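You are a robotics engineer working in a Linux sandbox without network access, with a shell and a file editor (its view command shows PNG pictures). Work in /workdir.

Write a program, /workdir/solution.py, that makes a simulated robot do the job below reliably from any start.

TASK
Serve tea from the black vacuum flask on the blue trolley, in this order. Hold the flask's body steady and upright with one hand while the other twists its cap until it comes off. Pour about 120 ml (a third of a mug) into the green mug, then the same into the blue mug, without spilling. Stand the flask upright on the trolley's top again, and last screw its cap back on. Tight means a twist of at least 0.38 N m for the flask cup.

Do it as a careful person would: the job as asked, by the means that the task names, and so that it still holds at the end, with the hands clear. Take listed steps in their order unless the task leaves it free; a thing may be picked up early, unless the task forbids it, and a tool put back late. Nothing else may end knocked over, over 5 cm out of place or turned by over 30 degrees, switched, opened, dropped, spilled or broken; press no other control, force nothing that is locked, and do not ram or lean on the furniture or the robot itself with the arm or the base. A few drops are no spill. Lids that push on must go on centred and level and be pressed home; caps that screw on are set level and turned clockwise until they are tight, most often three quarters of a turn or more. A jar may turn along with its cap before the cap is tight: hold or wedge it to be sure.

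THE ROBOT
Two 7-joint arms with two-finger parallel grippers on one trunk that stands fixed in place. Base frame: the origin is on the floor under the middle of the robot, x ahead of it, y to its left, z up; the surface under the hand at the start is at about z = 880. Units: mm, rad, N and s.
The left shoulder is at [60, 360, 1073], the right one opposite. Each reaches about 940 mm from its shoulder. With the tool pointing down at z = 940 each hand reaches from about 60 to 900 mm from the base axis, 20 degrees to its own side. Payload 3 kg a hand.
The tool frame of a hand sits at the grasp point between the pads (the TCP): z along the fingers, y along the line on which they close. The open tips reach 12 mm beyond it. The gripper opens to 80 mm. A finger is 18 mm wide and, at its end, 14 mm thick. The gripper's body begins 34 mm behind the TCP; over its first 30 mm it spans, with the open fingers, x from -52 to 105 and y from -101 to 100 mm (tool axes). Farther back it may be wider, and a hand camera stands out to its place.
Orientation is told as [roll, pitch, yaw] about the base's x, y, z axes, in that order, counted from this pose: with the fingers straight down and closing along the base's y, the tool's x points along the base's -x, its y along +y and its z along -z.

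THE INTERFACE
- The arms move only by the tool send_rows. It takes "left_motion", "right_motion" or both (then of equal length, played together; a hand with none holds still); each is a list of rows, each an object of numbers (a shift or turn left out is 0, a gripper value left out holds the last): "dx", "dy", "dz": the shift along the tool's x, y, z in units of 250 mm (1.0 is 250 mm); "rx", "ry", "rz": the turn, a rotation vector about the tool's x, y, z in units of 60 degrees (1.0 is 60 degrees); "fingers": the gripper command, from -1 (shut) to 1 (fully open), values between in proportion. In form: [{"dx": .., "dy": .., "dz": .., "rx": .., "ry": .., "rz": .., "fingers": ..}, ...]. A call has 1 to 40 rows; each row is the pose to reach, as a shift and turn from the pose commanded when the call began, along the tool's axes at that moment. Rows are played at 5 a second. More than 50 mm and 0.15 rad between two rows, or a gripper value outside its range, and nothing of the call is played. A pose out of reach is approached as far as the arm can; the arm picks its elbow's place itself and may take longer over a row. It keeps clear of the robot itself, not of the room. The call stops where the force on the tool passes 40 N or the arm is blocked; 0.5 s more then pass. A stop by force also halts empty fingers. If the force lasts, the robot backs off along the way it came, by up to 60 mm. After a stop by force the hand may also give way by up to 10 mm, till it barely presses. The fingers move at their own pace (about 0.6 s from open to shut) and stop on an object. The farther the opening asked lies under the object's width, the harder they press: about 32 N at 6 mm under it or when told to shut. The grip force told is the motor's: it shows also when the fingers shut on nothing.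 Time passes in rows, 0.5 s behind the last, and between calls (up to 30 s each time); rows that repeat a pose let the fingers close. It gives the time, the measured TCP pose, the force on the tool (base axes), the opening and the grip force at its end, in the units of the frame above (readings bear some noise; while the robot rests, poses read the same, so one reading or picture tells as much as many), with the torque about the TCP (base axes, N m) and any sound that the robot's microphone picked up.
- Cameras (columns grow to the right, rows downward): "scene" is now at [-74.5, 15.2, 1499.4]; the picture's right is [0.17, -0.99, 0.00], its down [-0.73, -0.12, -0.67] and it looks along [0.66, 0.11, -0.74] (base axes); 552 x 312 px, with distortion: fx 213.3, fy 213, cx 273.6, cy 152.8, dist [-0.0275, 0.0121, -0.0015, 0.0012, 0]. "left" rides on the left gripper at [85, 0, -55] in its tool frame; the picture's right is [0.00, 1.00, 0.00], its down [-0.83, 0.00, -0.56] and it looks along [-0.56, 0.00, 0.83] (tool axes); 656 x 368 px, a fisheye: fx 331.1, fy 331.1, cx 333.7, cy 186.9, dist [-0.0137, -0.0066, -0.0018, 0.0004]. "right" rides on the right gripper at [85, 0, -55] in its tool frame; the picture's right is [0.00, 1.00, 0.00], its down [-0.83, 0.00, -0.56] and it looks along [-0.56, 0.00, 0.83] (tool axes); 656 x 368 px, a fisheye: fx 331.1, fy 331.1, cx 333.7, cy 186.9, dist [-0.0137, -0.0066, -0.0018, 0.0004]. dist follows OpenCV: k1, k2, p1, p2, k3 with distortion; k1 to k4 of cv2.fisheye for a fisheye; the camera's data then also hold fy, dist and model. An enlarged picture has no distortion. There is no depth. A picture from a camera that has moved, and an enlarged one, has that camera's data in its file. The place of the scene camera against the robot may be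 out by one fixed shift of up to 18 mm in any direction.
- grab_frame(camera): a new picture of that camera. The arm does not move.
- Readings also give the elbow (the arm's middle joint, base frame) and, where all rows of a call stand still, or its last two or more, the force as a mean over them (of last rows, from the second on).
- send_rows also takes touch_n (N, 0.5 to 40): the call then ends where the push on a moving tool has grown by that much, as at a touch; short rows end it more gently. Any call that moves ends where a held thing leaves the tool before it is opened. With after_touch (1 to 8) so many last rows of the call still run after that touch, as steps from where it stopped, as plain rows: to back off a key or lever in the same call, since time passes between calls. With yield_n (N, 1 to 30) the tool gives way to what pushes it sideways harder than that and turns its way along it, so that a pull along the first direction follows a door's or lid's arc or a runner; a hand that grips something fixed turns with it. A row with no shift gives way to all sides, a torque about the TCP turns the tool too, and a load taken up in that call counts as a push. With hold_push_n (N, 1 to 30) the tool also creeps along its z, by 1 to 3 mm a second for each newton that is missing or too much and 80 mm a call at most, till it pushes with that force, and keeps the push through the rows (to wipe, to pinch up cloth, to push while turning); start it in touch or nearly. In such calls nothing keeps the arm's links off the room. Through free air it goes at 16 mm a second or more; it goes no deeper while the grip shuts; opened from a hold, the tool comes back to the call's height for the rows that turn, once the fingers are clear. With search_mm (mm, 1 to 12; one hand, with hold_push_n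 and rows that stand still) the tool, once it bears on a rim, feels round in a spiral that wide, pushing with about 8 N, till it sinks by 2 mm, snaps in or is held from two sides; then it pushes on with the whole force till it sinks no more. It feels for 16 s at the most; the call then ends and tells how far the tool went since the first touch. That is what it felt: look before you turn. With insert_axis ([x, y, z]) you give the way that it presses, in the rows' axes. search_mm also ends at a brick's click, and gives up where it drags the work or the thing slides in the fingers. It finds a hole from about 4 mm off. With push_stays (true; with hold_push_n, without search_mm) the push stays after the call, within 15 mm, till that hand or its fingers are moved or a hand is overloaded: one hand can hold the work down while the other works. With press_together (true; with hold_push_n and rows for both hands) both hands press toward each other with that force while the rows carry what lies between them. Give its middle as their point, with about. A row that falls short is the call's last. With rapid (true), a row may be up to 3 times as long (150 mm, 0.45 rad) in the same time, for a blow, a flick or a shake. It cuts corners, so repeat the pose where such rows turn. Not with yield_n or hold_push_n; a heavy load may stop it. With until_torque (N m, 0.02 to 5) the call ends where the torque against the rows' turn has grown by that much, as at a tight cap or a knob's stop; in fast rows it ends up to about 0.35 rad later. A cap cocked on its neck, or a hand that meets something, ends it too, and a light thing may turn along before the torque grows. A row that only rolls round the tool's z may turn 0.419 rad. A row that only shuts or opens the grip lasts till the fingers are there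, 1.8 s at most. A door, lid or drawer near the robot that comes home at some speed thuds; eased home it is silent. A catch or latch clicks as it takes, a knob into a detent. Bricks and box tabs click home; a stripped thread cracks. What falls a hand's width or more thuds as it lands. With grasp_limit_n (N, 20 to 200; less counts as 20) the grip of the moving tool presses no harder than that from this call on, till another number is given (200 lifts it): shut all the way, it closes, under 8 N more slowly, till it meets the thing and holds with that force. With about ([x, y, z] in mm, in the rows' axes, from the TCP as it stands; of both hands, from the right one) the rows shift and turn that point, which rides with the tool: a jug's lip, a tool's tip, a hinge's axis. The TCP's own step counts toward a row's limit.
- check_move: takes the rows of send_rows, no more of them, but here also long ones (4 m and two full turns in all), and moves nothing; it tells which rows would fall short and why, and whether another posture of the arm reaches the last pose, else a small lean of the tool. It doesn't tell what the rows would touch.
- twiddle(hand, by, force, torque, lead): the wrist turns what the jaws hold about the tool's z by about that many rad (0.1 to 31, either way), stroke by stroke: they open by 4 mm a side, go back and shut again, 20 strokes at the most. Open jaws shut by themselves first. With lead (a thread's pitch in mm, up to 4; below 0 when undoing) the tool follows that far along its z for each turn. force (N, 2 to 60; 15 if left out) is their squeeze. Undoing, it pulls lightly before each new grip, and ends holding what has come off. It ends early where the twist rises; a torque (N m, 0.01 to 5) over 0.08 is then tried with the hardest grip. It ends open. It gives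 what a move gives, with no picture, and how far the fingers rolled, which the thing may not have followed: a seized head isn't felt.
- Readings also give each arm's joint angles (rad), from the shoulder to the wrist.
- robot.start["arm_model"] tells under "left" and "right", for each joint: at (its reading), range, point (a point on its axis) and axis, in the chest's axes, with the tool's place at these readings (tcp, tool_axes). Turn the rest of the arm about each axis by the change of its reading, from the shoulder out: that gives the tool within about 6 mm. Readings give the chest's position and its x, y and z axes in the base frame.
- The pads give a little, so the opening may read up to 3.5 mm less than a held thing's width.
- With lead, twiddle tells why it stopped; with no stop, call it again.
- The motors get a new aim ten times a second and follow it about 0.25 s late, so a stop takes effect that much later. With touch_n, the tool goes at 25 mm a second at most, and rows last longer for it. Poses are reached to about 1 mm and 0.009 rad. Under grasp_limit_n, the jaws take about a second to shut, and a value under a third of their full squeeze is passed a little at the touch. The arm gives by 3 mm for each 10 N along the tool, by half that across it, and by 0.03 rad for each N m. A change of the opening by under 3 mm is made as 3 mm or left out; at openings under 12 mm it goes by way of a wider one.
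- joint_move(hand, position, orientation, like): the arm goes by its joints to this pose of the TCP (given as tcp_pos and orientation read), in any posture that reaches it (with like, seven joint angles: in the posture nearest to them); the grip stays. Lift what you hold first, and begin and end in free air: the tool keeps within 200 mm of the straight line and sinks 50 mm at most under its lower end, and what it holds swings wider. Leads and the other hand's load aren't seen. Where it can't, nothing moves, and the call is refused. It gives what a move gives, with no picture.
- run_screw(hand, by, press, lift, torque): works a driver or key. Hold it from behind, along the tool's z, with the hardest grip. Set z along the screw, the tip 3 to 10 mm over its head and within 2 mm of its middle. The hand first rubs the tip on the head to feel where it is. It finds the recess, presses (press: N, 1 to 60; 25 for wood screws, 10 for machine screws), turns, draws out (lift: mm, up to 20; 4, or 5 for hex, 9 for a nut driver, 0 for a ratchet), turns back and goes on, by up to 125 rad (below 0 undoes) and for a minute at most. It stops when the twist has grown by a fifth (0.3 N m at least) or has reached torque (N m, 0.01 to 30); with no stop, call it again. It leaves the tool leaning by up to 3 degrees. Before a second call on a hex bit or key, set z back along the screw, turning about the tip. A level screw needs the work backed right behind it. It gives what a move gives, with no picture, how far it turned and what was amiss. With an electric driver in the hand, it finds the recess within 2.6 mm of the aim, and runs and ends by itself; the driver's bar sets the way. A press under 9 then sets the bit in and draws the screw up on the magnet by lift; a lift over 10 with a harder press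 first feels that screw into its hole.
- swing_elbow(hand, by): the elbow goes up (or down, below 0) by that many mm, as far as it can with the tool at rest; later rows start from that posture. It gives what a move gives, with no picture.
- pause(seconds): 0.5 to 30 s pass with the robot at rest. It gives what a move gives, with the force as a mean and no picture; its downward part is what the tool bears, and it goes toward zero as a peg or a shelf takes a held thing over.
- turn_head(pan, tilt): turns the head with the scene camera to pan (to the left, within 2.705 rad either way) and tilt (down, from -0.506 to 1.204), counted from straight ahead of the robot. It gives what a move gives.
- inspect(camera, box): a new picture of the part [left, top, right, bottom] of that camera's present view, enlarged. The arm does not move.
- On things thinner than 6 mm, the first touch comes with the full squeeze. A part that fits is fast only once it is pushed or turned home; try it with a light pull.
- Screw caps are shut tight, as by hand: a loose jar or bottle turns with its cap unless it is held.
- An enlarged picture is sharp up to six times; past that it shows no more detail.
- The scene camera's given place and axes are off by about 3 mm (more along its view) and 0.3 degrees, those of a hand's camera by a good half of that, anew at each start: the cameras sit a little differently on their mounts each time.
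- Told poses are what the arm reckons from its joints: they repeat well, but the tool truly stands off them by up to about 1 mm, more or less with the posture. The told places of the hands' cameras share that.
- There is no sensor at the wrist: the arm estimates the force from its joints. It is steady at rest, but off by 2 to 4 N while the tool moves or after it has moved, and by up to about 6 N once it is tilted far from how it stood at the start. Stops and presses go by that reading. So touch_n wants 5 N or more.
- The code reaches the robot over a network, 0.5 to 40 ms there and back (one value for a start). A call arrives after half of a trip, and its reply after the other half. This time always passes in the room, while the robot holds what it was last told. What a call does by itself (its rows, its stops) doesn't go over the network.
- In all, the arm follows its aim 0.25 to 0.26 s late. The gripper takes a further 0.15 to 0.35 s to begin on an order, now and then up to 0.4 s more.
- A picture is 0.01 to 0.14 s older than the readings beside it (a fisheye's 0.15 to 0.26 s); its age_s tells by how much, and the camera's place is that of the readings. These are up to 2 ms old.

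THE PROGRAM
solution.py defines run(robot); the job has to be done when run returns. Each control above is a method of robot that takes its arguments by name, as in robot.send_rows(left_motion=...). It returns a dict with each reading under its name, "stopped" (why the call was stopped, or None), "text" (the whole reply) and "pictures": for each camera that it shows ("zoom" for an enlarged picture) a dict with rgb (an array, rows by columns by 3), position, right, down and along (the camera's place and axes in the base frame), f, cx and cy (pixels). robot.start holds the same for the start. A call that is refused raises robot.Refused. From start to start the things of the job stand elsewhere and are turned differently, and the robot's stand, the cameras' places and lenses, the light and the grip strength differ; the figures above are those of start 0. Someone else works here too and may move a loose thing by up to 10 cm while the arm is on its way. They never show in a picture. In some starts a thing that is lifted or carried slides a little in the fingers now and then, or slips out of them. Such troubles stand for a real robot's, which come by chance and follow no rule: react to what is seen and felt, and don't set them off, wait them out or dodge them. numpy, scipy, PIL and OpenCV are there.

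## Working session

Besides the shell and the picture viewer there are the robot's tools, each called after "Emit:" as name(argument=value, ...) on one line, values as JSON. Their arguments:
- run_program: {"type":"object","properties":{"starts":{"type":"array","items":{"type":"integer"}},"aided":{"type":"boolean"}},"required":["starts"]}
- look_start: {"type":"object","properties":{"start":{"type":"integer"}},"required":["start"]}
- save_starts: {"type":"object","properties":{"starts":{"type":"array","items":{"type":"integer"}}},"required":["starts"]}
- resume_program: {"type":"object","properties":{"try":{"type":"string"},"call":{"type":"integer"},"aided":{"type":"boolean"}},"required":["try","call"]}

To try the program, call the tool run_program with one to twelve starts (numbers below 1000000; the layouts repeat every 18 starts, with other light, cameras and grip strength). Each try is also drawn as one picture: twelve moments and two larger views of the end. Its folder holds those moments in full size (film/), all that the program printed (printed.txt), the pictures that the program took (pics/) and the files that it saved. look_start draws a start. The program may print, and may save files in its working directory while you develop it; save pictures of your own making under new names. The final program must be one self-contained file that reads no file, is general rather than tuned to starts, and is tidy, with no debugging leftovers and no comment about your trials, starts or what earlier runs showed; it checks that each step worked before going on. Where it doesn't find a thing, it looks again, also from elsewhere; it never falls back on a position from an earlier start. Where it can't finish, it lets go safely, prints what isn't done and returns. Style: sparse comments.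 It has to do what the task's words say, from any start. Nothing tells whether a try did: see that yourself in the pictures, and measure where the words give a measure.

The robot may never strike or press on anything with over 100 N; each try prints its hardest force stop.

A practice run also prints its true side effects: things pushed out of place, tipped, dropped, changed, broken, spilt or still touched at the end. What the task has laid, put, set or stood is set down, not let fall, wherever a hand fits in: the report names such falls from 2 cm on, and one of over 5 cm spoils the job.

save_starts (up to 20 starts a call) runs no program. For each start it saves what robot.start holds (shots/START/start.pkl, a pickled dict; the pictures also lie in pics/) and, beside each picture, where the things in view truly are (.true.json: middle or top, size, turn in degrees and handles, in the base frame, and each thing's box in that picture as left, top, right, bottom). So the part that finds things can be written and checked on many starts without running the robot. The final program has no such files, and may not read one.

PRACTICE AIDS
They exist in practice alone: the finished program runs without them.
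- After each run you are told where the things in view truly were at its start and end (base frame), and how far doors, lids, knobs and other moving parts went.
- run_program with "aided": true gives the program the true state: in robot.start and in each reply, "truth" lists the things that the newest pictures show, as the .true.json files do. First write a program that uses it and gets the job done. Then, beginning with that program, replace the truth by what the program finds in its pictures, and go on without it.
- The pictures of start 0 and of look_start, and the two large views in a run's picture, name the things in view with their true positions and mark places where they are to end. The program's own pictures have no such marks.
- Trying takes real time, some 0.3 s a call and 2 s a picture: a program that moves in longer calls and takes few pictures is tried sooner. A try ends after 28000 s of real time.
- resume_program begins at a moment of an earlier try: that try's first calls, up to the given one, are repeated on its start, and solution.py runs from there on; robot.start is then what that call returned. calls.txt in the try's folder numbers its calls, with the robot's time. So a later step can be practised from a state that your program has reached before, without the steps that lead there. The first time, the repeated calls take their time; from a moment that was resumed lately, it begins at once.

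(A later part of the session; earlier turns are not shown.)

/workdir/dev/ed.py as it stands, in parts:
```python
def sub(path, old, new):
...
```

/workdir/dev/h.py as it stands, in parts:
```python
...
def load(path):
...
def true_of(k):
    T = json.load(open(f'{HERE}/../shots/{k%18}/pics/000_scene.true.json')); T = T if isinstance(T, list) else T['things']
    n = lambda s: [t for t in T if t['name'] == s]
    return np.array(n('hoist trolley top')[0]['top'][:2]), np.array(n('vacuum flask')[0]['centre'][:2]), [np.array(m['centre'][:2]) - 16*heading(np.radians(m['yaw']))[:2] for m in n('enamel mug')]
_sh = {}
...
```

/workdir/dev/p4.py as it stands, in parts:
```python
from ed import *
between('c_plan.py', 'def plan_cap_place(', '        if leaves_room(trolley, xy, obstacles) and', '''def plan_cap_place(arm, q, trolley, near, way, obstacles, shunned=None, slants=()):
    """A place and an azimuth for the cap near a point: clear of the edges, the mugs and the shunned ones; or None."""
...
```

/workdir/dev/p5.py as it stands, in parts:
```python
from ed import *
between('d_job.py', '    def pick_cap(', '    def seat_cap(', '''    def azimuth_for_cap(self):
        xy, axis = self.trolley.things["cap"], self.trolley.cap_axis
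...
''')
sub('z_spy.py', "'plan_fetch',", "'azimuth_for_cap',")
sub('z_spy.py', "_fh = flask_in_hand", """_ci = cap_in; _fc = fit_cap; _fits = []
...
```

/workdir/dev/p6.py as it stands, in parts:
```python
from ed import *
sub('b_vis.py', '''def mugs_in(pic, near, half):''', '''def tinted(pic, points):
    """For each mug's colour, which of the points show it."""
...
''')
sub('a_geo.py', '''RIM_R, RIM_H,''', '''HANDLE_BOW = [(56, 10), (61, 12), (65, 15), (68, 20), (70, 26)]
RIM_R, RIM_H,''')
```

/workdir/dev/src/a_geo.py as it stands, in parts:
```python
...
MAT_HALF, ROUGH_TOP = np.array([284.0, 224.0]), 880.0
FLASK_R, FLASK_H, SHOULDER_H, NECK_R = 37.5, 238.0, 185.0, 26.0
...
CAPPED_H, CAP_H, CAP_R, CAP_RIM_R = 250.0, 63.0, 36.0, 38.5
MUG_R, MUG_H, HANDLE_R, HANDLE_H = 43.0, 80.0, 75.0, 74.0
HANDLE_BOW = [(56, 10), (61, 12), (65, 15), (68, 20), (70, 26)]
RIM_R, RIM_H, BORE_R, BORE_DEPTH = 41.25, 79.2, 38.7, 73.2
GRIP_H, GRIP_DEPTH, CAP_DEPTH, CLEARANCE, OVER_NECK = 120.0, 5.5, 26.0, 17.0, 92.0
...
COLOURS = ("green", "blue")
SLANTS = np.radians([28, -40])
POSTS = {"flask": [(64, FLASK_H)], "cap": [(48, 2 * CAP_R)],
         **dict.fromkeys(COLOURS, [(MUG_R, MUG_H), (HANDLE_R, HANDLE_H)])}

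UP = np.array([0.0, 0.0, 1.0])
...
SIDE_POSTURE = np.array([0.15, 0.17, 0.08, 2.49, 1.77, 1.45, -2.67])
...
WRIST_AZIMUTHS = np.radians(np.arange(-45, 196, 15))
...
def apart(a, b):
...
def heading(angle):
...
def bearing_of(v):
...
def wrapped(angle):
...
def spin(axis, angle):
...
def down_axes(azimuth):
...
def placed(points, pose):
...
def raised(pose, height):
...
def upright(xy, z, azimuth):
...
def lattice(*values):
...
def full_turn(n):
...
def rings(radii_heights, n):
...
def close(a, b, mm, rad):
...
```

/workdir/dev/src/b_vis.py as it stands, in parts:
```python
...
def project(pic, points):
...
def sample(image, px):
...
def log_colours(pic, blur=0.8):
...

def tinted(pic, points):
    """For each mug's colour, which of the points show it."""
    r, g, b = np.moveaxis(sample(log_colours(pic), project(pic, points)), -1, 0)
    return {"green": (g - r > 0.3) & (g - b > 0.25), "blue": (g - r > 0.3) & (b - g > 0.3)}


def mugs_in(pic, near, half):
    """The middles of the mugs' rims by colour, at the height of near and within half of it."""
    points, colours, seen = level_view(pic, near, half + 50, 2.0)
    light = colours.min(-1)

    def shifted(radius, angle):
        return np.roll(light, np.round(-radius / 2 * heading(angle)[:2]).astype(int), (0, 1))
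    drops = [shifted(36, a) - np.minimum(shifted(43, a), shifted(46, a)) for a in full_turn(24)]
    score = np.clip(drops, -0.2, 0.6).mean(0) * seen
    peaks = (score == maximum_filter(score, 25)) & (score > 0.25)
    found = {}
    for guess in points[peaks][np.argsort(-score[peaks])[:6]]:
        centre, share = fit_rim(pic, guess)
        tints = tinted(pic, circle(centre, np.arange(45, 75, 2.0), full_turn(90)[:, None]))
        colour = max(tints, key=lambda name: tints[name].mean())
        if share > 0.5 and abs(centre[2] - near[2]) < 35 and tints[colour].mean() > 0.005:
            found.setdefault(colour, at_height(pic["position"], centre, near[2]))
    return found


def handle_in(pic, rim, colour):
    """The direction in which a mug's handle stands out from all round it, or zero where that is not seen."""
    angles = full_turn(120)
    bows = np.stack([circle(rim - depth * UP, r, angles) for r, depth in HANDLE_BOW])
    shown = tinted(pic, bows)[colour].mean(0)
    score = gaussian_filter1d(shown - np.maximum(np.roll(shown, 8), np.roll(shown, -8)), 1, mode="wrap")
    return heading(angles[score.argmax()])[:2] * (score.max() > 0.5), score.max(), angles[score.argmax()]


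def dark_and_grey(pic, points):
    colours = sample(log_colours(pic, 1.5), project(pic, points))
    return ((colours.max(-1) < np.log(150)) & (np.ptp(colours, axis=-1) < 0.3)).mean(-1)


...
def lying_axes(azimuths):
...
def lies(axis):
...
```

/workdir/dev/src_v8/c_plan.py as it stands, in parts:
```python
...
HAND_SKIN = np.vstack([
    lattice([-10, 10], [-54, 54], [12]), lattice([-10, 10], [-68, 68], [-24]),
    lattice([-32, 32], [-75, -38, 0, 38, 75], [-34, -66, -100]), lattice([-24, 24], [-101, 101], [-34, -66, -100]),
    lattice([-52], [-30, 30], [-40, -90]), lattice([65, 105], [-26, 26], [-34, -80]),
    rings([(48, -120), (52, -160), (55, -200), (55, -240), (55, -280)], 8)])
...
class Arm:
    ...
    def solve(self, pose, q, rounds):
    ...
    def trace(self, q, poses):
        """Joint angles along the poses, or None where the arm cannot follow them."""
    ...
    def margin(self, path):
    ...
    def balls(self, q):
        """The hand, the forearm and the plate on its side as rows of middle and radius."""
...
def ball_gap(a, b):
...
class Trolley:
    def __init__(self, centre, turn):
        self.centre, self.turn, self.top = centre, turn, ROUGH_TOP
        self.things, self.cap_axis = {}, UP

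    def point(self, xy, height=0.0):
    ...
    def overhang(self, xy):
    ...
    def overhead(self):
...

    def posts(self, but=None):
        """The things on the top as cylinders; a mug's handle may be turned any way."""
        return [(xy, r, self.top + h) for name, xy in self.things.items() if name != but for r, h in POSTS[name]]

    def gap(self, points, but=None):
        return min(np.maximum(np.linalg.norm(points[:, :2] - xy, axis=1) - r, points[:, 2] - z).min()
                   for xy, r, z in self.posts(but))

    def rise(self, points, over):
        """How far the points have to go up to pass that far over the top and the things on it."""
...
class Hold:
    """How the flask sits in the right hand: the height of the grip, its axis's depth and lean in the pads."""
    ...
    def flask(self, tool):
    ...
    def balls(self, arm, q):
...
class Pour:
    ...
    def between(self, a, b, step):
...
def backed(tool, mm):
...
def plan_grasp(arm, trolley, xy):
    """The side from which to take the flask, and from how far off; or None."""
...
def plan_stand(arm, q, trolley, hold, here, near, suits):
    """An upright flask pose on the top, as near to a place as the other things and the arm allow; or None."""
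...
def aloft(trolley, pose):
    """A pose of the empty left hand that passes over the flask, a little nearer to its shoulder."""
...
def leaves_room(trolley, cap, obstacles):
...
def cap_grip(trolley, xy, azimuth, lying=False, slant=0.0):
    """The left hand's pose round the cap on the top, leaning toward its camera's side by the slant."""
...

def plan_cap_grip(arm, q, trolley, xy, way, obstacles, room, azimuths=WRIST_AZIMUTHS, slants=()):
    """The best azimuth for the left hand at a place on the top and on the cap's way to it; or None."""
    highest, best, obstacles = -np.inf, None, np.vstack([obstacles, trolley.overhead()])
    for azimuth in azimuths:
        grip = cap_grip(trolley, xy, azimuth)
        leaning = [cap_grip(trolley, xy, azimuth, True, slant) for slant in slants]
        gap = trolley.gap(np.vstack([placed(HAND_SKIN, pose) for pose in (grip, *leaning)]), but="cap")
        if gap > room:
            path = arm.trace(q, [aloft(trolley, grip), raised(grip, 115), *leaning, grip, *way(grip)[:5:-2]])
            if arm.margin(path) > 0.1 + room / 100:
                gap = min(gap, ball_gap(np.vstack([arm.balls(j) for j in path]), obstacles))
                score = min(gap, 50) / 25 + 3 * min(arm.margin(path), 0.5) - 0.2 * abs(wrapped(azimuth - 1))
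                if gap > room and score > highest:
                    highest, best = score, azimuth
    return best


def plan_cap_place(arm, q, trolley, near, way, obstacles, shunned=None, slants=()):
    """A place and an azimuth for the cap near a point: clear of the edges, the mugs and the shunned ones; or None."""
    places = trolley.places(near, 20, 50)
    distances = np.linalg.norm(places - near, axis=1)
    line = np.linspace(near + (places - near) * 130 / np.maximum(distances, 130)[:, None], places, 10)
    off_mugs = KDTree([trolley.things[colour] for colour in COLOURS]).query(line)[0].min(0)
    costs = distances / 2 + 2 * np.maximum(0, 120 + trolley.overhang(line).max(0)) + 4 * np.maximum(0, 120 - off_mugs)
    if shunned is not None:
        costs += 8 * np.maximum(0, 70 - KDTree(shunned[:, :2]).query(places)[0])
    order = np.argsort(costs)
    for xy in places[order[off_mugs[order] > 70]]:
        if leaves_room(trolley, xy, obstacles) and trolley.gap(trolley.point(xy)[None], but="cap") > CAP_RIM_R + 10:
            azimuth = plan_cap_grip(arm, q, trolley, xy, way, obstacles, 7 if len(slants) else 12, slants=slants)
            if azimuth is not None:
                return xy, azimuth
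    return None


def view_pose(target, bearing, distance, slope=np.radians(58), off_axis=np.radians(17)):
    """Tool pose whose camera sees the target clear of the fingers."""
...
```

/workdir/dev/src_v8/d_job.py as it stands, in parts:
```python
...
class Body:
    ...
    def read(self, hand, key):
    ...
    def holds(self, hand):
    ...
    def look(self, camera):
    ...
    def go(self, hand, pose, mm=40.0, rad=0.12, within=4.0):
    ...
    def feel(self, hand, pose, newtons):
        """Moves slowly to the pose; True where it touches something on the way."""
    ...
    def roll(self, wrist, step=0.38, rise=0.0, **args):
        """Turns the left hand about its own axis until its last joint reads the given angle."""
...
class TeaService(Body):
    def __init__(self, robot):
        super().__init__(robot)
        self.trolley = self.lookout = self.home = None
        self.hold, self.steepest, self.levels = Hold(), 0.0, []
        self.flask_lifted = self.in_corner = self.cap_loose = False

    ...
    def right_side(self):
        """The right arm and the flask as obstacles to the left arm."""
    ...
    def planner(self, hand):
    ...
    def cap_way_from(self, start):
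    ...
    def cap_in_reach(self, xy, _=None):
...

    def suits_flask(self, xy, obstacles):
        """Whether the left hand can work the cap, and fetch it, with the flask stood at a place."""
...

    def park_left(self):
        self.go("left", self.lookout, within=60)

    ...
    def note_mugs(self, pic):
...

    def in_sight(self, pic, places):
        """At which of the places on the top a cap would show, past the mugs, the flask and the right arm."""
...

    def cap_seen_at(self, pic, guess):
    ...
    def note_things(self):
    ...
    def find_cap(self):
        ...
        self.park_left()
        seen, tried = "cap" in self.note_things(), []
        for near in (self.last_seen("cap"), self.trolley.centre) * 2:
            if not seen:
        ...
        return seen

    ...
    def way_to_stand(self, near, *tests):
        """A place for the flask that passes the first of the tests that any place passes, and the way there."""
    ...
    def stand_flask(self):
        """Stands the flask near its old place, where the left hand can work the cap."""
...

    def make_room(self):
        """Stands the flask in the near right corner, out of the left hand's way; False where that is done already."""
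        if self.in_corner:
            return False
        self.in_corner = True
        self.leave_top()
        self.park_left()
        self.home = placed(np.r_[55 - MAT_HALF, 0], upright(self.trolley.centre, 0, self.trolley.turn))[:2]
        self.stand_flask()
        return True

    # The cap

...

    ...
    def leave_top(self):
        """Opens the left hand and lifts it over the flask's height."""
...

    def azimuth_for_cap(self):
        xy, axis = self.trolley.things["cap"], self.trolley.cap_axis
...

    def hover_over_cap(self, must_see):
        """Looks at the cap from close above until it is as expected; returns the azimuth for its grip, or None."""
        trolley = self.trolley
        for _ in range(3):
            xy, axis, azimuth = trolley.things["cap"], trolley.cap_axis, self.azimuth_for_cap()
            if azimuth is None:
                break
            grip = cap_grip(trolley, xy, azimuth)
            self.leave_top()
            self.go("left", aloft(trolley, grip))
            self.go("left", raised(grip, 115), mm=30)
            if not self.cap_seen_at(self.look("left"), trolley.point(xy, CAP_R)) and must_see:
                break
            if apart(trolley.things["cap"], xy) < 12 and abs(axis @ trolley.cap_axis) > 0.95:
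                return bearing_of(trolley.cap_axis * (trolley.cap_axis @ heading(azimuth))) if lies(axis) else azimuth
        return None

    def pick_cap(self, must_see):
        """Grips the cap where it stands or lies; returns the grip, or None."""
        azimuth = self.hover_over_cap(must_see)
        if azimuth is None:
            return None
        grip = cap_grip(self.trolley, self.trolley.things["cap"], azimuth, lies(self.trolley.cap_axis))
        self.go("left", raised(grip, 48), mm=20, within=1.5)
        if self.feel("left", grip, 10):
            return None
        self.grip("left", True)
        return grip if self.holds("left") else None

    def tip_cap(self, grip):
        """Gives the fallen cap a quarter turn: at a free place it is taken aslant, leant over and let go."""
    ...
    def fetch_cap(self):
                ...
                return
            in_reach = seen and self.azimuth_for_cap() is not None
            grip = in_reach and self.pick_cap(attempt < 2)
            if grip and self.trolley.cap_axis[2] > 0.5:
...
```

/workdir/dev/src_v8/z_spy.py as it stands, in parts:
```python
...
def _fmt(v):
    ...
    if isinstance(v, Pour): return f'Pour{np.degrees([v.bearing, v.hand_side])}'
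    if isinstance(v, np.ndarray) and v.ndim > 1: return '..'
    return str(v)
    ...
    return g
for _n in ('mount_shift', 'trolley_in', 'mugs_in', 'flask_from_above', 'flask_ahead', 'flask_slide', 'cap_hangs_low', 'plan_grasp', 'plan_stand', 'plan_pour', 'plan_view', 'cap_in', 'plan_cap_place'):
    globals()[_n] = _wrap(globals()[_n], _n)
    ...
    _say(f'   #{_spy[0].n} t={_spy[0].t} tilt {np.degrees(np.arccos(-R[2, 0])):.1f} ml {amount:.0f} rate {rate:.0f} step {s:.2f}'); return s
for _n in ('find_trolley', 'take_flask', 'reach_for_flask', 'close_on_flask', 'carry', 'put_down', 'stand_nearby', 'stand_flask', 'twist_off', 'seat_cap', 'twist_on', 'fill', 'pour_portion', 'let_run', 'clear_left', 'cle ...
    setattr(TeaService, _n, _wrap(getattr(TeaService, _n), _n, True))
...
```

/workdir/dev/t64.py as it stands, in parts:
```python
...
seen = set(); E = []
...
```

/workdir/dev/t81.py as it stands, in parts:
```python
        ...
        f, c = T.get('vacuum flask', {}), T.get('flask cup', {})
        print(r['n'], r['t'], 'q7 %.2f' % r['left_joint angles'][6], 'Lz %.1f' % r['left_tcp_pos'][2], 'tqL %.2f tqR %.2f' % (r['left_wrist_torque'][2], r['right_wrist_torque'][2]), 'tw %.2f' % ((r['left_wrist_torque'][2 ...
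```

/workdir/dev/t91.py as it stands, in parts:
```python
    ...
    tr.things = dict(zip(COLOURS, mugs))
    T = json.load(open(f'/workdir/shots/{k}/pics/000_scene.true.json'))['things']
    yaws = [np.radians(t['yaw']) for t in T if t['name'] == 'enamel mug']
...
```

```bash
cd /workdir/dev; cat > p7.py <<'EOF'
from ed import *
sub('a_geo.py', '''HANDLE_BOW = [(56, 10), (61, 12), (65, 15), (68, 20), (70, 26)]
''', '''HANDLE_BOW = [(52, 72), (56, 70), (61, 68), (65, 64), (68, 59), (70, 53)]
''')
sub('a_geo.py', '''SLANTS = np.radians([28, -40])
POSTS = {"flask": [(64, FLASK_H)], "cap": [(48, 2 * CAP_R)],
         **dict.fromkeys(COLOURS, [(MUG_R, MUG_H), (HANDLE_R, HANDLE_H)])}
''', '''SLANTS, BANKS = np.radians([28, -40]), np.radians([0, 15, -15])
POSTS = {"flask": (64, FLASK_H), "cap": (48, 2 * CAP_R), **dict.fromkeys(COLOURS, (MUG_R, MUG_H))}
''')
between('b_vis.py', 'def tinted(', 'def mugs_in(', '''def tinted(pic, points, least):
    """For each mug's colour, which of the points show it."""
    r, g, b = np.moveaxis(sample(log_colours(pic), project(pic, points)), -1, 0)
    return {"green": (g - r > least) & (g - b > least - 0.05), "blue": (g - r > least) & (b - g > least)}


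''')
sub('b_vis.py', 'full_turn(90)[:, None]))\n        colour', 'full_turn(90)[:, None]), 0.3)\n        colour')
between('b_vis.py', 'def handle_in(', 'def dark_and_grey(', '''def handle_in(pic, rim, colour):
    """The direction of a mug's handle, a narrow band of its colour; zero where that is not seen."""
    angles = full_turn(120)
    shown = 1.0 * tinted(pic, rim - RIM_H * UP + rings(HANDLE_BOW, 120).reshape(-1, 120, 3), 0.17)[colour]
    narrow = shown - np.maximum(np.roll(shown, 6, 1), np.roll(shown, -6, 1))
    score = gaussian_filter1d(narrow.mean(0), 1.5, mode="wrap")
    return heading(angles[score.argmax()])[:2] * (score.max() > 0.25)


''')
sub('c_plan.py', 'lattice([-32, 32], [-75, -38, 0, 38, 75]', 'lattice([-32, 0, 32], [-75, -38, 0, 38, 75]')
sub('c_plan.py', 'self.things, self.cap_axis = {}, UP', 'self.things, self.handles, self.cap_axis = {}, {}, UP')
between('c_plan.py', '    def posts(', '    def gap(', '''    def posts(self, but=None):
        """The things on the top as cylinders; a handle that has not been made out may be turned any way."""
        posts = [(xy, *POSTS[name]) for name, xy in self.things.items() if name != but]
        for colour in COLOURS:
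            out = (MUG_R + 6) * self.handles.get(colour, 0)
            posts.append((self.things[colour] + out, HANDLE_R - np.linalg.norm(out), HANDLE_H))
        return [(xy, r, self.top + h) for xy, r, h in posts]

''')
between('c_plan.py', 'def plan_cap_grip(', 'def plan_cap_place(', '''def cap_grips(trolley, xy, axis):
    """The ways to take the cap; where it lies, the hand may also bank round it."""
    if not lies(axis):
        return [cap_grip(trolley, xy, azimuth) for azimuth in WRIST_AZIMUTHS]
    return [backed((trolley.point(xy, CAP_R), spin(heading(azimuth), bank) @ down_axes(azimuth)), 7)
            for azimuth, bank in lattice([bearing_of(axis), bearing_of(-axis)], BANKS)]


def plan_cap_grip(arm, q, trolley, xy, way, obstacles, room, axis=UP, slants=()):
    """The best grip for the left hand at a place on the top and on the cap's way to it; or None."""
    highest, best, obstacles = -np.inf, None, np.vstack([obstacles, trolley.overhead()])
    for grip in cap_grips(trolley, xy, axis):
        azimuth = bearing_of(grip[1][:, 0])
        leaning = [cap_grip(trolley, xy, azimuth, True, slant) for slant in slants]
        gap = trolley.gap(np.vstack([placed(HAND_SKIN, p) for p in (grip, backed(grip, 24), *leaning)]), but="cap")
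        if gap > room:
            path = arm.trace(q, [aloft(trolley, grip), raised(grip, 115), *leaning, grip, *way(grip)[:5:-2]])
            if arm.margin(path) > 0.1 + room / 100:
                gap = min(gap, ball_gap(np.vstack([arm.balls(j) for j in path]), obstacles))
                score = (min(gap, 50) / 25 + 3 * min(arm.margin(path), 0.5) - 0.2 * abs(wrapped(azimuth - 1))
                         - abs(grip[1][2, 1]))
                if gap > room and score > highest:
                    highest, best = score, grip
    return best


''')
sub('c_plan.py', '''            azimuth = plan_cap_grip(arm, q, trolley, xy, way, obstacles, 7 if len(slants) else 12, slants=slants)
            if azimuth is not None:
                return xy, azimuth
''', '''            grip = plan_cap_grip(arm, q, trolley, xy, way, obstacles, 7 if len(slants) else 12, slants=slants)
            if grip:
                return xy, bearing_of(grip[1][:, 0])
''')
sub('d_job.py', 'self.flask_lifted = self.in_corner = self.cap_loose = False', 'self.flask_lifted = self.cap_loose = False')
between('d_job.py', '    def suits_flask(', '    def park_left(', '''    def grip_beside(self, flask, obstacles, room):
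        """How the left hand best takes the cap off the top with the flask at a place; or None."""
        xy, axis = self.trolley.things["cap"], self.trolley.cap_axis
        way = partial(cap_way, self.trolley, flask, None) if axis[2] > 0.5 else lambda _: []
        plan = partial(plan_cap_grip, *self.planner("left"), xy, way, obstacles, room, axis)
        return lies(axis) and plan(SLANTS) or plan()

    def grip_for_cap(self):
        return self.grip_beside(self.flask()[0][:2], self.right_side(), 0)

    def suits_flask(self, xy, obstacles):
        """Whether the left hand can work the cap, and fetch it, with the flask stood at a place."""
        cap = self.trolley.things.get("cap")
        return self.cap_in_reach(xy) and (cap is None or leaves_room(self.trolley, cap, obstacles)
                                          and self.grip_beside(xy, obstacles, 4))

''')
sub('d_job.py', '''    def in_sight(self, pic, places):''', '''    def note_handles(self):
        pic = self.look("left")
        self.trolley.handles = {colour: handle_in(pic, rim, colour) for colour, rim in self.note_mugs(pic).items()}

    def in_sight(self, pic, places):''')
sub('d_job.py', '''        seen, tried = "cap" in self.note_things(), []
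''', '''        seen, tried, self.trolley.handles = "cap" in self.note_things(), [], {}
''')
between('d_job.py', '    def make_room(', '    # The cap', '''    def make_room(self):
        """Stands the flask out of the left hand's way, toward the near right corner; False where it stands there."""
        self.leave_top()
        self.park_left()
        self.home = placed(np.r_[55 - MAT_HALF, 0], upright(self.trolley.centre, 0, self.trolley.turn))[:2]
        spot, _ = self.way_to_stand(self.home, self.suits_flask, self.cap_in_reach)
        if close(self.flask(), spot, 15, 0.1):
            return False
        self.stand_flask()
        return True

''')
between('d_job.py', '    def azimuth_for_cap(', '    def tip_cap(', '''    def hover_over_cap(self, must_see):
        """Looks at the cap from close above until it is as expected; returns the grip for it, or None."""
        trolley = self.trolley
        for _ in range(3):
            xy, axis, grip = trolley.things["cap"], trolley.cap_axis, self.grip_for_cap()
            if grip is None:
                break
            self.leave_top()
            self.go("left", aloft(trolley, grip))
            self.go("left", raised(backed(grip, 48), 67), mm=30)
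            if not self.cap_seen_at(self.look("left"), trolley.point(xy, CAP_R)) and must_see:
                break
            if apart(trolley.things["cap"], xy) < 12 and abs(axis @ trolley.cap_axis) > 0.95:
                grips = cap_grips(trolley, trolley.things["cap"], trolley.cap_axis)
                return min(grips, key=lambda other: apart(other[1], grip[1]))
        return None

    def pick_cap(self, must_see):
        """Grips the cap where it stands or lies; returns the grip, or None."""
        grip = self.hover_over_cap(must_see)
        if grip is None:
            return None
        self.go("left", backed(grip, 48), mm=20, within=1.5)
        if self.feel("left", grip, 10):
            return None
        self.grip("left", True)
        return grip if self.holds("left") else None

''')
sub('d_job.py', '''            in_reach = seen and self.azimuth_for_cap() is not None
''', '''            if seen and not self.grip_for_cap():
                self.note_handles()
            in_reach = seen and self.grip_for_cap()
''')
sub('z_spy.py', "'azimuth_for_cap',", "'grip_for_cap', 'note_handles',")
sub('z_spy.py', "'cap_in', 'plan_cap_place')", "'cap_in', 'plan_cap_place', 'handle_in')")
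sub('z_spy.py', "    if isinstance(v, np.ndarray) and v.ndim > 1: return '..'", "    if isinstance(v, np.ndarray) and v.shape == (3, 3): return f'az {np.degrees(bearing_of(v[:, 0])):.0f} bank {np.degrees(np.arcsin(v[2, 1])):.0f}'\n    if isinstance(v, np.ndarray) and v.ndim > 1: return '..'")
EOF
python3 p7.py; sh build.sh; cat > t96.py <<'EOF'
from h import *
data = pickle.load(open('/tmp/handles.pkl', 'rb'))
E = [np.degrees(wrapped(bearing_of(v) - yaw)) if v.any() else np.nan for s, c, rim, yaw, pic, z in data for v in [handle_in(pic, rim, c)]]
print(np.isfinite(E).mean(), np.nanmin(E), np.nanmax(E))
EOF
python3 t96.py
```

```text
1658 solution.py
0.90625 -2.0000000000000284 4.000000000000005
```

```bash
cd /workdir/dev; cat > t97.py <<'EOF'
from h import *
exec(open('/workdir/dev/src/d_job.py').read())
from multiprocessing import Pool
from collections import Counter
class Fake(TeaService):
    def __init__(self, k):
        st = pickle.load(open(f'/workdir/shots/{k}/start.pkl', 'rb'))
        self.arms = {h: Arm(st, h) for h in ('left', 'right')}
        c, fl, mugs = true_of(k)
        tr = self.trolley = Trolley(c.astype(float), 0.0); tr.top = 884.5; tr.things = dict(zip(COLOURS, mugs))
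        T = json.load(open(f'/workdir/shots/{k}/pics/000_scene.true.json'))['things']
        self.dirs = dict(zip(COLOURS, [heading(np.radians(t['yaw']))[:2] for t in T if t['name'] == 'enamel mug']))
        self.hold = Hold()
        self.lookout = view_pose(tr.point(tr.centre - [45, 0], 40), -np.pi / 2, 540, 1.08, 0.47)
        self.q = {'left': self.arms['left'].solve(self.lookout, np.array(st['left_joint angles']), 60), 'right': SIDE_POSTURE}
        self.put(upright(fl, tr.top, plan_grasp(self.arms['right'], tr, fl)[0])); self.home = fl
        self.put(self.way_to_stand(self.home, self.suits_flask, self.cap_in_reach)[0])
    def put(self, spot):
        tool = self.hold.tool(spot); self.q['right'] = self.arms['right'].solve(tool, self.q['right'], 60); self.tool = tool
    def joints(self, h): return self.q[h]
    def pose(self, h): return self.tool if h == 'right' else self.lookout
    def check_hold(self): return True
    def leave_top(self): pass
    def park_left(self): pass
    def stand_flask(self): self.put(self.way_to_stand(self.home, self.suits_flask, self.cap_in_reach)[0])
def one(k):
    rng = np.random.default_rng(k); base = Fake(k); out = []
    tr = base.trolley; fl = base.flask()[0][:2]; mugs = [tr.things[c] for c in COLOURS]
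    handles = np.vstack([tr.things[c] + np.outer([50, 60, 68], base.dirs[c]) for c in COLOURS])
    while len(out) < N:
        xy = fl + rng.uniform(-260, 260, 2); az = rng.uniform(-np.pi, np.pi); d = apart(xy, fl)
        if d > 260 or d < 76 or tr.overhang(xy) > -20 or min(apart(xy, u) for u in mugs) < 82 or np.linalg.norm(handles - xy, axis=1).min() < 44: continue
        job = copy(base); job.q = dict(base.q); t = job.trolley = copy(tr); t.things = dict(tr.things, cap=xy); t.cap_axis = lying_axes([az])[0]
        log = ''; t0 = time.process_time()
        try:
          for attempt in range(3):
            t.handles = {}
            grip = job.grip_for_cap()
            if not grip: t.handles = base.dirs; log += 'h'; grip = job.grip_for_cap()
            if grip:
                q = job.q['left']; path = job.arms['left'].trace(q, [aloft(t, grip), raised(grip, 115), grip])
                job.q['left'] = path[-1]
                place = plan_cap_place(*job.planner("left"), grip[0][:2], job.cap_way_from(grip), job.right_side(), slants=SLANTS)
                job.q['left'] = q
                if place: log += 'OK'; break
                log += 'p'
            if not job.make_room(): log += 'FAIL'; break
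            log += 'm'
        except Unfinished as e: log += 'UNF'
        out.append((log, k, xy.round(), round(np.degrees(az)), round(min(apart(xy, u) for u in mugs)), round(time.process_time() - t0, 1)))
    return out
N = int(sys.argv[1])
rows = sum(Pool(2).map(one, range(18)), [])
print(Counter(r[0] for r in rows)); print('slowest', max(r[-1] for r in rows))
for r in rows:
    if not r[0].endswith('OK'): print(r)
EOF
time OMP_NUM_THREADS=1 timeout 560 python3 t97.py 10
```

```text
real	9m20.013s
user	0m0.250s
sys	0m0.039s
```

```bash
cd /workdir/dev; pkill -f t97.py; sed -i 's/        out.append((log, k, xy.round(), round(np.degrees(az)), round(min(apart(xy, u) for u in mugs)), round(time.process_time() - t0, 1)))/&; print(out[-1], flush=True)/' t97.py; OMP_NUM_THREADS=1 OPENBLAS_NUM_THREADS=1 timeout 200 python3 t97.py 4; pkill -f t97.py
```

```text
('OK', 3, array([684., -78.]), -10, 173, 5.1)
('OK', 3, array([575.,  44.]), -26, 187, 0.2)
('hmhFAIL', 0, array([ 546., -186.]), -165, 319, 7.4)
('OK', 3, array([615.,  75.]), -143, 144, 2.2)
('hmOK', 3, array([428., -63.]), -109, 204, 2.4)
('OK', 4, array([ 580., -166.]), 171, 168, 2.6)
('hmOK', 4, array([314., -22.]), 174, 138, 1.3)
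('hmhFAIL', 0, array([530.,  53.]), 16, 110, 7.4)
('OK', 4, array([580., -86.]), -132, 121, 2.3)
('hmOK', 4, array([346., -81.]), -9, 186, 1.2)
('pFAIL', 5, array([595., -23.]), 6, 164, 2.2)
('hOK', 5, array([402.,  64.]), 143, 108, 0.7)
('hmhFAIL', 0, array([ 535., -126.]), 179, 279, 7.1)
('OK', 5, array([529.,   9.]), -98, 107, 1.5)
('hmhFAIL', 5, array([ 539., -210.]), 108, 285, 6.1)
('hmOK', 0, array([ 573., -124.]), -131, 253, 7.0)
('hmhFAIL', 6, array([ 554., -206.]), -178, 114, 8.3)
('OK', 6, array([624., -34.]), 12, 127, 0.3)
('hOK', 6, array([ 603., -105.]), -37, 93, 0.3)
('hmhFAIL', 6, array([ 519., -200.]), -87, 137, 8.2)
('hmhFAIL', 7, array([ 480., -143.]), 134, 176, 5.4)
('hmOK', 7, array([ 606., -141.]), -80, 217, 2.3)
('hmhFAIL', 1, array([ 696., -175.]), -28, 326, 31.8)
('hmOK', 1, array([ 633., -124.]), 18, 263, 2.5)
('pmhmhOK', 7, array([382., -31.]), -12, 115, 11.6)
('hmOK', 1, array([349., -85.]), 173, 228, 8.7)
('hmOK', 1, array([607., -18.]), 150, 156, 0.3)
('hmOK', 2, array([419., -57.]), -126, 127, 0.2)
('hmOK', 2, array([302.,  -1.]), -28, 231, 0.5)
('OK', 2, array([343., 114.]), 99, 222, 0.5)
('OK', 2, array([305., 115.]), 41, 256, 0.7)
('hmhFAIL', 7, array([840.,  28.]), 5, 173, 17.0)
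('hmhFAIL', 9, array([ 625., -167.]), 37, 126, 7.6)
('hmhOK', 9, array([576.,  56.]), 150, 117, 0.1)
('hmhFAIL', 9, array([ 580., -152.]), 74, 161, 6.5)
('OK', 9, array([460., 164.]), -148, 219, 1.1)
('hmpFAIL', 8, array([380., -98.]), -17, 167, 9.3)
('hmhFAIL', 10, array([616.,  -3.]), -27, 84, 6.0)
('OK', 10, array([557., -49.]), 118, 126, 0.8)
('hpmhpFAIL', 8, array([414., -45.]), 132, 112, 13.1)
('hmhFAIL', 10, array([ 527., -273.]), -78, 270, 7.6)
('hmhFAIL', 8, array([436., -30.]), -68, 87, 7.6)
('OK', 8, array([ 639., -106.]), 57, 153, 2.9)
('hmhFAIL', 10, array([ 573., -267.]), 64, 241, 11.8)
('OK', 11, array([527., -47.]), 4, 136, 0.2)
('OK', 11, array([ 542., -110.]), 173, 196, 0.6)
('hOK', 11, array([534.,  55.]), -134, 94, 0.1)
('OK', 11, array([ 583., -172.]), -127, 270, 0.9)
('hmhFAIL', 15, array([ 581., -202.]), -15, 186, 7.1)
('hmhFAIL', 15, array([496., 108.]), -173, 93, 7.7)
('hmhFAIL', 12, array([ 694., -220.]), -101, 327, 18.5)
('hmhFAIL', 15, array([ 669., -179.]), -97, 132, 7.6)
('OK', 15, array([485., 109.]), -61, 98, 0.9)
('hmhFAIL', 16, array([ 419., -129.]), -172, 146, 6.2)
('hmOK', 16, array([ 394., -160.]), -33, 156, 3.5)
('pmpFAIL', 12, array([653., -88.]), 100, 192, 25.1)
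('hmhFAIL', 12, array([ 620., -120.]), 76, 206, 7.4)
('hmhFAIL', 16, array([ 310., -252.]), 97, 228, 21.0)
('hmOK', 16, array([453., -99.]), 29, 155, 0.4)
('hmhFAIL', 12, array([ 731., -184.]), 108, 316, 20.7)
('OK', 13, array([ 339., -155.]), 114, 282, 2.8)
('hmOK', 13, array([ 719., -124.]), -91, 333, 2.8)
('OK', 13, array([607., 120.]), -138, 155, 0.2)
('pmpFAIL', 17, array([344., -15.]), 58, 150, 21.4)
('hOK', 17, array([557.,  81.]), -30, 87, 0.2)
('hmOK', 13, array([412., -97.]), 80, 226, 2.7)
```

```bash
cd /workdir/dev; cat > t98.py <<'EOF'
src = open('/workdir/dev/t97.py').read(); exec(src[:src.index('def one(k)')])
for k, xy, az in ((0, (546, -186), -165), (0, (535, -126), 179), (7, (480, -143), 134), (12, (620, -120), 76), (16, (419, -129), -172), (1, (696, -175), -28), (10, (527, -273), -78)):
    job = Fake(k); t = job.trolley; xy = np.array(xy, float); t.things['cap'] = xy; t.cap_axis = lying_axes([np.radians(az)])[0]; t.handles = job.dirs
    print('====', k, xy, az, 'centre', t.centre, 'flask', job.flask()[0], 'mugs', t.things)
    arm, q = job.arms['left'], job.q['left']
    for g in cap_grips(t, xy, t.cap_axis):
        path = arm.trace(q, [aloft(t, g), raised(g, 115), g])
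        print('  az %.0f bank %.0f gap %.0f margin %.2f' % (np.degrees(bearing_of(g[1][:, 0])), np.degrees(np.arcsin(g[1][2, 1])), t.gap(placed(HAND_SKIN, g), but='cap'), arm.margin(path)),
              None if path is None else (path[-1], ball_gap(np.vstack([arm.balls(j) for j in path]), job.right_side()), ball_gap(np.vstack([arm.balls(j) for j in path]), t.overhead())))
    m = []
    job.home = placed(np.r_[55 - MAT_HALF, 0], upright(t.centre, 0, 0))[:2]
    plan_stand(*job.planner('right'), job.hold, job.flask(), job.home, lambda p, ob: m.append((p, job.cap_in_reach(p), leaves_room(t, xy, ob), bool(job.grip_beside(p, ob, 4)))))
    print('  places', len(m), 'cap in reach', sum(x[1] for x in m), 'room', sum(x[2] for x in m), 'grip', sum(x[3] for x in m), 'all', sum(all(x[1:]) for x in m), 'room&grip', [x[0] for x in m if all(x[2:])][:4])
EOF
OMP_NUM_THREADS=1 OPENBLAS_NUM_THREADS=1 timeout 500 python3 t98.py
```

```text
==== 0 [ 546. -186.] -165 centre [650. -20.] flask [475.  -66.  884.5] mugs {'green': array([496.41, 158.38]), 'blue': array([719.  ,  82.72]), 'cap': array([ 546., -186.])}
  az -165 bank 0 gap 177 margin 0.79 (array([ 0.69,  0.73,  0.21,  1.39, -0.16,  1.05,  1.19]), -78.51706063023558, 239.96766101513407)
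  az -165 bank -15 gap 152 margin 0.97 (array([ 0.62,  0.61,  0.24,  1.66, -0.02,  0.65,  1.08]), -100.75822504438902, 224.9040301110503)
  az -165 bank 15 gap 191 margin -1.00 None
  az 15 bank 0 gap 177 margin 0.79 (array([ 0.56,  0.76,  0.39,  1.38, -0.3 ,  1.07, -1.88]), -79.06958794651455, 229.8025399957478)
  az 15 bank -15 gap 191 margin -1.00 None
  az 15 bank 15 gap 152 margin 1.09 (array([ 0.51,  0.64,  0.37,  1.66, -0.14,  0.66, -1.99]), -104.6690468252969, 220.5456279156695)
  places 178 cap in reach 74 room 29 grip 13 all 0 room&grip [array([ 741., -169.]), array([ 761., -169.]), array([ 761., -149.]), array([ 781., -169.])]
==== 0 [ 535. -126.] 179 centre [650. -20.] flask [475.  -66.  884.5] mugs {'green': array([496.41, 158.38]), 'blue': array([719.  ,  82.72]), 'cap': array([ 535., -126.])}
  az 179 bank 0 gap 113 margin 1.10 (array([ 0.56,  0.57,  0.27,  1.67, -0.18,  0.93,  0.89]), -91.0403780798352, 217.77045505058828)
  az 179 bank -15 gap 90 margin 1.19 (array([0.5 , 0.5 , 0.3 , 1.85, 0.09, 0.64, 0.66]), -72.43759443051863, 210.45251620161014)
  az 179 bank 15 gap 127 margin 0.83 (array([ 0.64,  0.69,  0.28,  1.43, -0.36,  1.27,  1.  ]), -90.45814791579666, 236.171862847843)
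  az -1 bank 0 gap 113 margin 1.10 (array([ 0.47,  0.58,  0.38,  1.66, -0.26,  0.94, -2.21]), -90.99189993907218, 214.46333524864514)
  az -1 bank -15 gap 127 margin 0.83 (array([ 0.54,  0.71,  0.41,  1.42, -0.45,  1.29, -2.1 ]), -90.50337830645367, 229.03041276686645)
  az -1 bank 15 gap 90 margin 1.19 (array([ 0.43,  0.51,  0.36,  1.85,  0.04,  0.64, -2.45]), -72.39852857330925, 207.7300805404405)
  places 144 cap in reach 42 room 63 grip 52 all 0 room&grip [array([ 681., -169.]), array([ 701., -169.]), array([ 701., -149.]), array([ 721., -169.])]
==== 7 [ 480. -143.] 134 centre [600. -20.] flask [623.  -39.  884.5] mugs {'green': array([477.12,  32.96]), 'blue': array([710.74, 143.28]), 'cap': array([ 480., -143.])}
  az 134 bank 0 gap 32 margin 1.20 (array([ 0.55,  0.51,  0.37,  1.78, -0.23,  0.9 ,  0.21]), -64.29718307379767, 197.25107189374364)
  az 134 bank -15 gap 23 margin 1.22 (array([ 0.52,  0.5 ,  0.33,  1.79,  0.13,  0.87, -0.07]), -56.20418614104673, 188.14227937152344)
  az 134 bank 15 gap 41 margin 1.17 (array([ 0.56,  0.54,  0.43,  1.73, -0.57,  1.03,  0.47]), -53.53010395476354, 202.69856524272586)
  az -46 bank 0 gap 38 margin 0.64 (array([ 0.56,  0.51,  0.36,  1.78, -0.22,  0.89, -2.93]), -64.31742289023313, 198.53262800655278)
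  az -46 bank -15 gap 41 margin 0.78 (array([ 0.59,  0.54,  0.39,  1.73, -0.55,  1.02, -2.68]), -53.548936649279625, 204.52411781585414)
  az -46 bank 15 gap 35 margin 0.43 (array([ 0.53,  0.5 ,  0.32,  1.79,  0.14,  0.87, -3.22]), -56.23961325556449, 188.85802525609256)
  places 145 cap in reach 42 room 70 grip 59 all 0 room&grip [array([ 651., -169.]), array([ 671., -169.]), array([ 671., -149.]), array([ 671., -129.])]
==== 12 [ 620. -120.] 76 centre [650. -20.] flask [ 501.  -172.   884.5] mugs {'green': array([548.95,  73.29]), 'blue': array([889.57, 101.48]), 'cap': array([ 620., -120.])}
  az 76 bank 0 gap 68 margin 0.74 (array([ 0.6 ,  0.75,  0.15,  1.34, -0.11,  1.06, -1.05]), -25.744644882481253, 217.7972612929657)
  az 76 bank -15 gap 77 margin -1.00 None
  az 76 bank 15 gap 51 margin 1.07 (array([ 0.61,  0.63,  0.13,  1.61, -0.31,  0.69, -0.89]), -12.07211297829862, 213.95041026920507)
  az -104 bank 0 gap 101 margin 0.04 (array([ 0.84,  0.75, -0.19,  1.34,  0.14,  1.07,  1.96]), -38.63114178026043, 227.95353309394426)
  az -104 bank -15 gap 90 margin -1.00 None
  az -104 bank 15 gap 105 margin -1.00 None
  places 151 cap in reach 67 room 36 grip 22 all 0 room&grip [array([ 781., -169.]), array([ 801., -169.]), array([ 801., -149.]), array([ 821., -169.])]
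==== 16 [ 419. -129.] -172 centre [550. -70.] flask [ 498.  -192.   884.5] mugs {'green': array([317.04, -24.12]), 'blue': array([704.06,  95.61]), 'cap': array([ 419., -129.])}
  az -172 bank 0 gap 3 margin 0.89 (array([ 0.63,  0.37,  0.32,  1.99, -0.16,  0.81,  1.18]), -47.5394437175858, 141.65001889383558)
  az -172 bank -15 gap -11 margin 0.86 (array([0.57, 0.3 , 0.35, 2.18, 0.07, 0.46, 0.98]), -34.93473213671841, 138.42523458710184)
  az -172 bank 15 gap 27 margin 0.80 (array([ 0.7 ,  0.49,  0.31,  1.76, -0.28,  1.17,  1.27]), -38.91998702765823, 150.88963341952547)
  az 8 bank 0 gap 3 margin 1.05 (array([ 0.75,  0.35,  0.19,  1.99, -0.09,  0.8 , -2.  ]), -47.56472820641591, 147.7650334819014)
  az 8 bank -15 gap 27 margin 1.14 (array([ 0.76,  0.48,  0.23,  1.76, -0.24,  1.17, -1.89]), -38.958430083423245, 153.22373331528524)
  az 8 bank 15 gap -11 margin 0.86 (array([ 0.78,  0.28,  0.15,  2.18,  0.2 ,  0.47, -2.25]), -34.77936189308435, 144.63167900878534)
  places 192 cap in reach 89 room 107 grip 64 all 0 room&grip [array([ 561., -219.]), array([ 581., -219.]), array([ 581., -199.]), array([ 601., -219.])]
==== 1 [ 696. -175.] -28 centre [600. -20.] flask [463.  -77.  884.5] mugs {'green': array([394.48, 138.57]), 'blue': array([602.99, 137.38]), 'cap': array([ 696., -175.])}
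  az -28 bank 0 gap 168 margin -1.00 None
  az -28 bank -15 gap 176 margin -1.00 None
  az -28 bank 15 gap 157 margin -1.00 None
  az 152 bank 0 gap 168 margin -1.00 None
  az 152 bank -15 gap 151 margin -1.00 None
  az 152 bank 15 gap 176 margin -1.00 None
  places 198 cap in reach 132 room 80 grip 0 all 0 room&grip []
==== 10 [ 527. -273.] -78 centre [600. -70.] flask [ 518.  -181.   884.5] mugs {'green': array([539.02,  76.16]), 'blue': array([683.24, -53.22]), 'cap': array([ 527., -273.])}
  az -78 bank 0 gap 143 margin -1.00 None
  az -78 bank -15 gap 151 margin 0.33 (array([ 0.66,  0.96,  0.55,  1.11, -0.76,  1.16, -3.21]), -84.95408849316276, 228.43686786743672)
  az -78 bank 15 gap 132 margin -1.00 None
  az 102 bank 0 gap 143 margin -1.00 None
  az 102 bank -15 gap 127 margin -1.00 None
  az 102 bank 15 gap 151 margin 0.51 (array([ 0.78,  0.91,  0.34,  1.12, -0.58,  1.11, -0.13]), -84.93036423108732, 234.0600263215003)
  places 150 cap in reach 96 room 22 grip 0 all 0 room&grip []
```

```bash
cd /workdir; for d in runs/027_* runs/028_* runs/029_* runs/031_* runs/035_* runs/036_* runs/038_*; do if grep -q "dropped" $d/printed.txt 2>/dev/null; then echo "$d $(head -1 $d/printed.txt) | $(tail -1 $d/printed.txt)"; grep -B30 -A25 RECOVERY $d/dev.txt | grep "MOVED flask cup" | cut -c1-190 | head -3; fi; done
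```

```text
runs/027_start0 mode 2 dropped low | Cap: turned 367 degrees, up to 0.71 N m
      #101 t=137.7 MOVED flask cup [ 592.  -92. 1010.] -> [597. -82. 914.] yaw -23.0 tilt 0; L [592.5, -94.2, 1017.8] R [441.6, -175.2, 1005.7]
runs/027_start10 mode 3 dropped beside neck | close_flask Unfinished the cap was not found or could not be gripped
      #95 t=128.6 MOVED flask cup [ 421.  -35. 1105.] -> [ 435. -156.  914.] yaw 127.0 tilt 180; L [422.6, -32.5, 1113.1] R [498.0, -207.7, 1004.6]
runs/027_start11 mode 3 dropped beside neck | close_flask Unfinished the cap was not found or could not be gripped
      #73 t=117.0 MOVED flask cup [ 472.  -71. 1106.] -> [546.  35. 919.] yaw 45.0 tilt 90; L [470.0, -72.3, 1114.3] R [340.0, -180.1, 1005.9]
      #74 t=119.5 MOVED flask cup [546.  35. 919.] -> [570.  59. 919.] yaw 45.0 tilt 90; L [470.0, -72.3, 1114.3] R [340.0, -180.1, 1005.9]
runs/027_start5 mode 2 dropped low | Cap: turned 354 degrees, up to 0.61 N m
      #70 t=106.4 MOVED flask cup [674.  99. 914.] -> [541. -36. 914.] yaw 98.0 tilt 0; L [538.7, -37.0, 994.6] R [398.1, -188.0, 1005.1]
runs/027_start7 mode 2 dropped low | close_flask Unfinished the cap was not found or could not be gripped
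```

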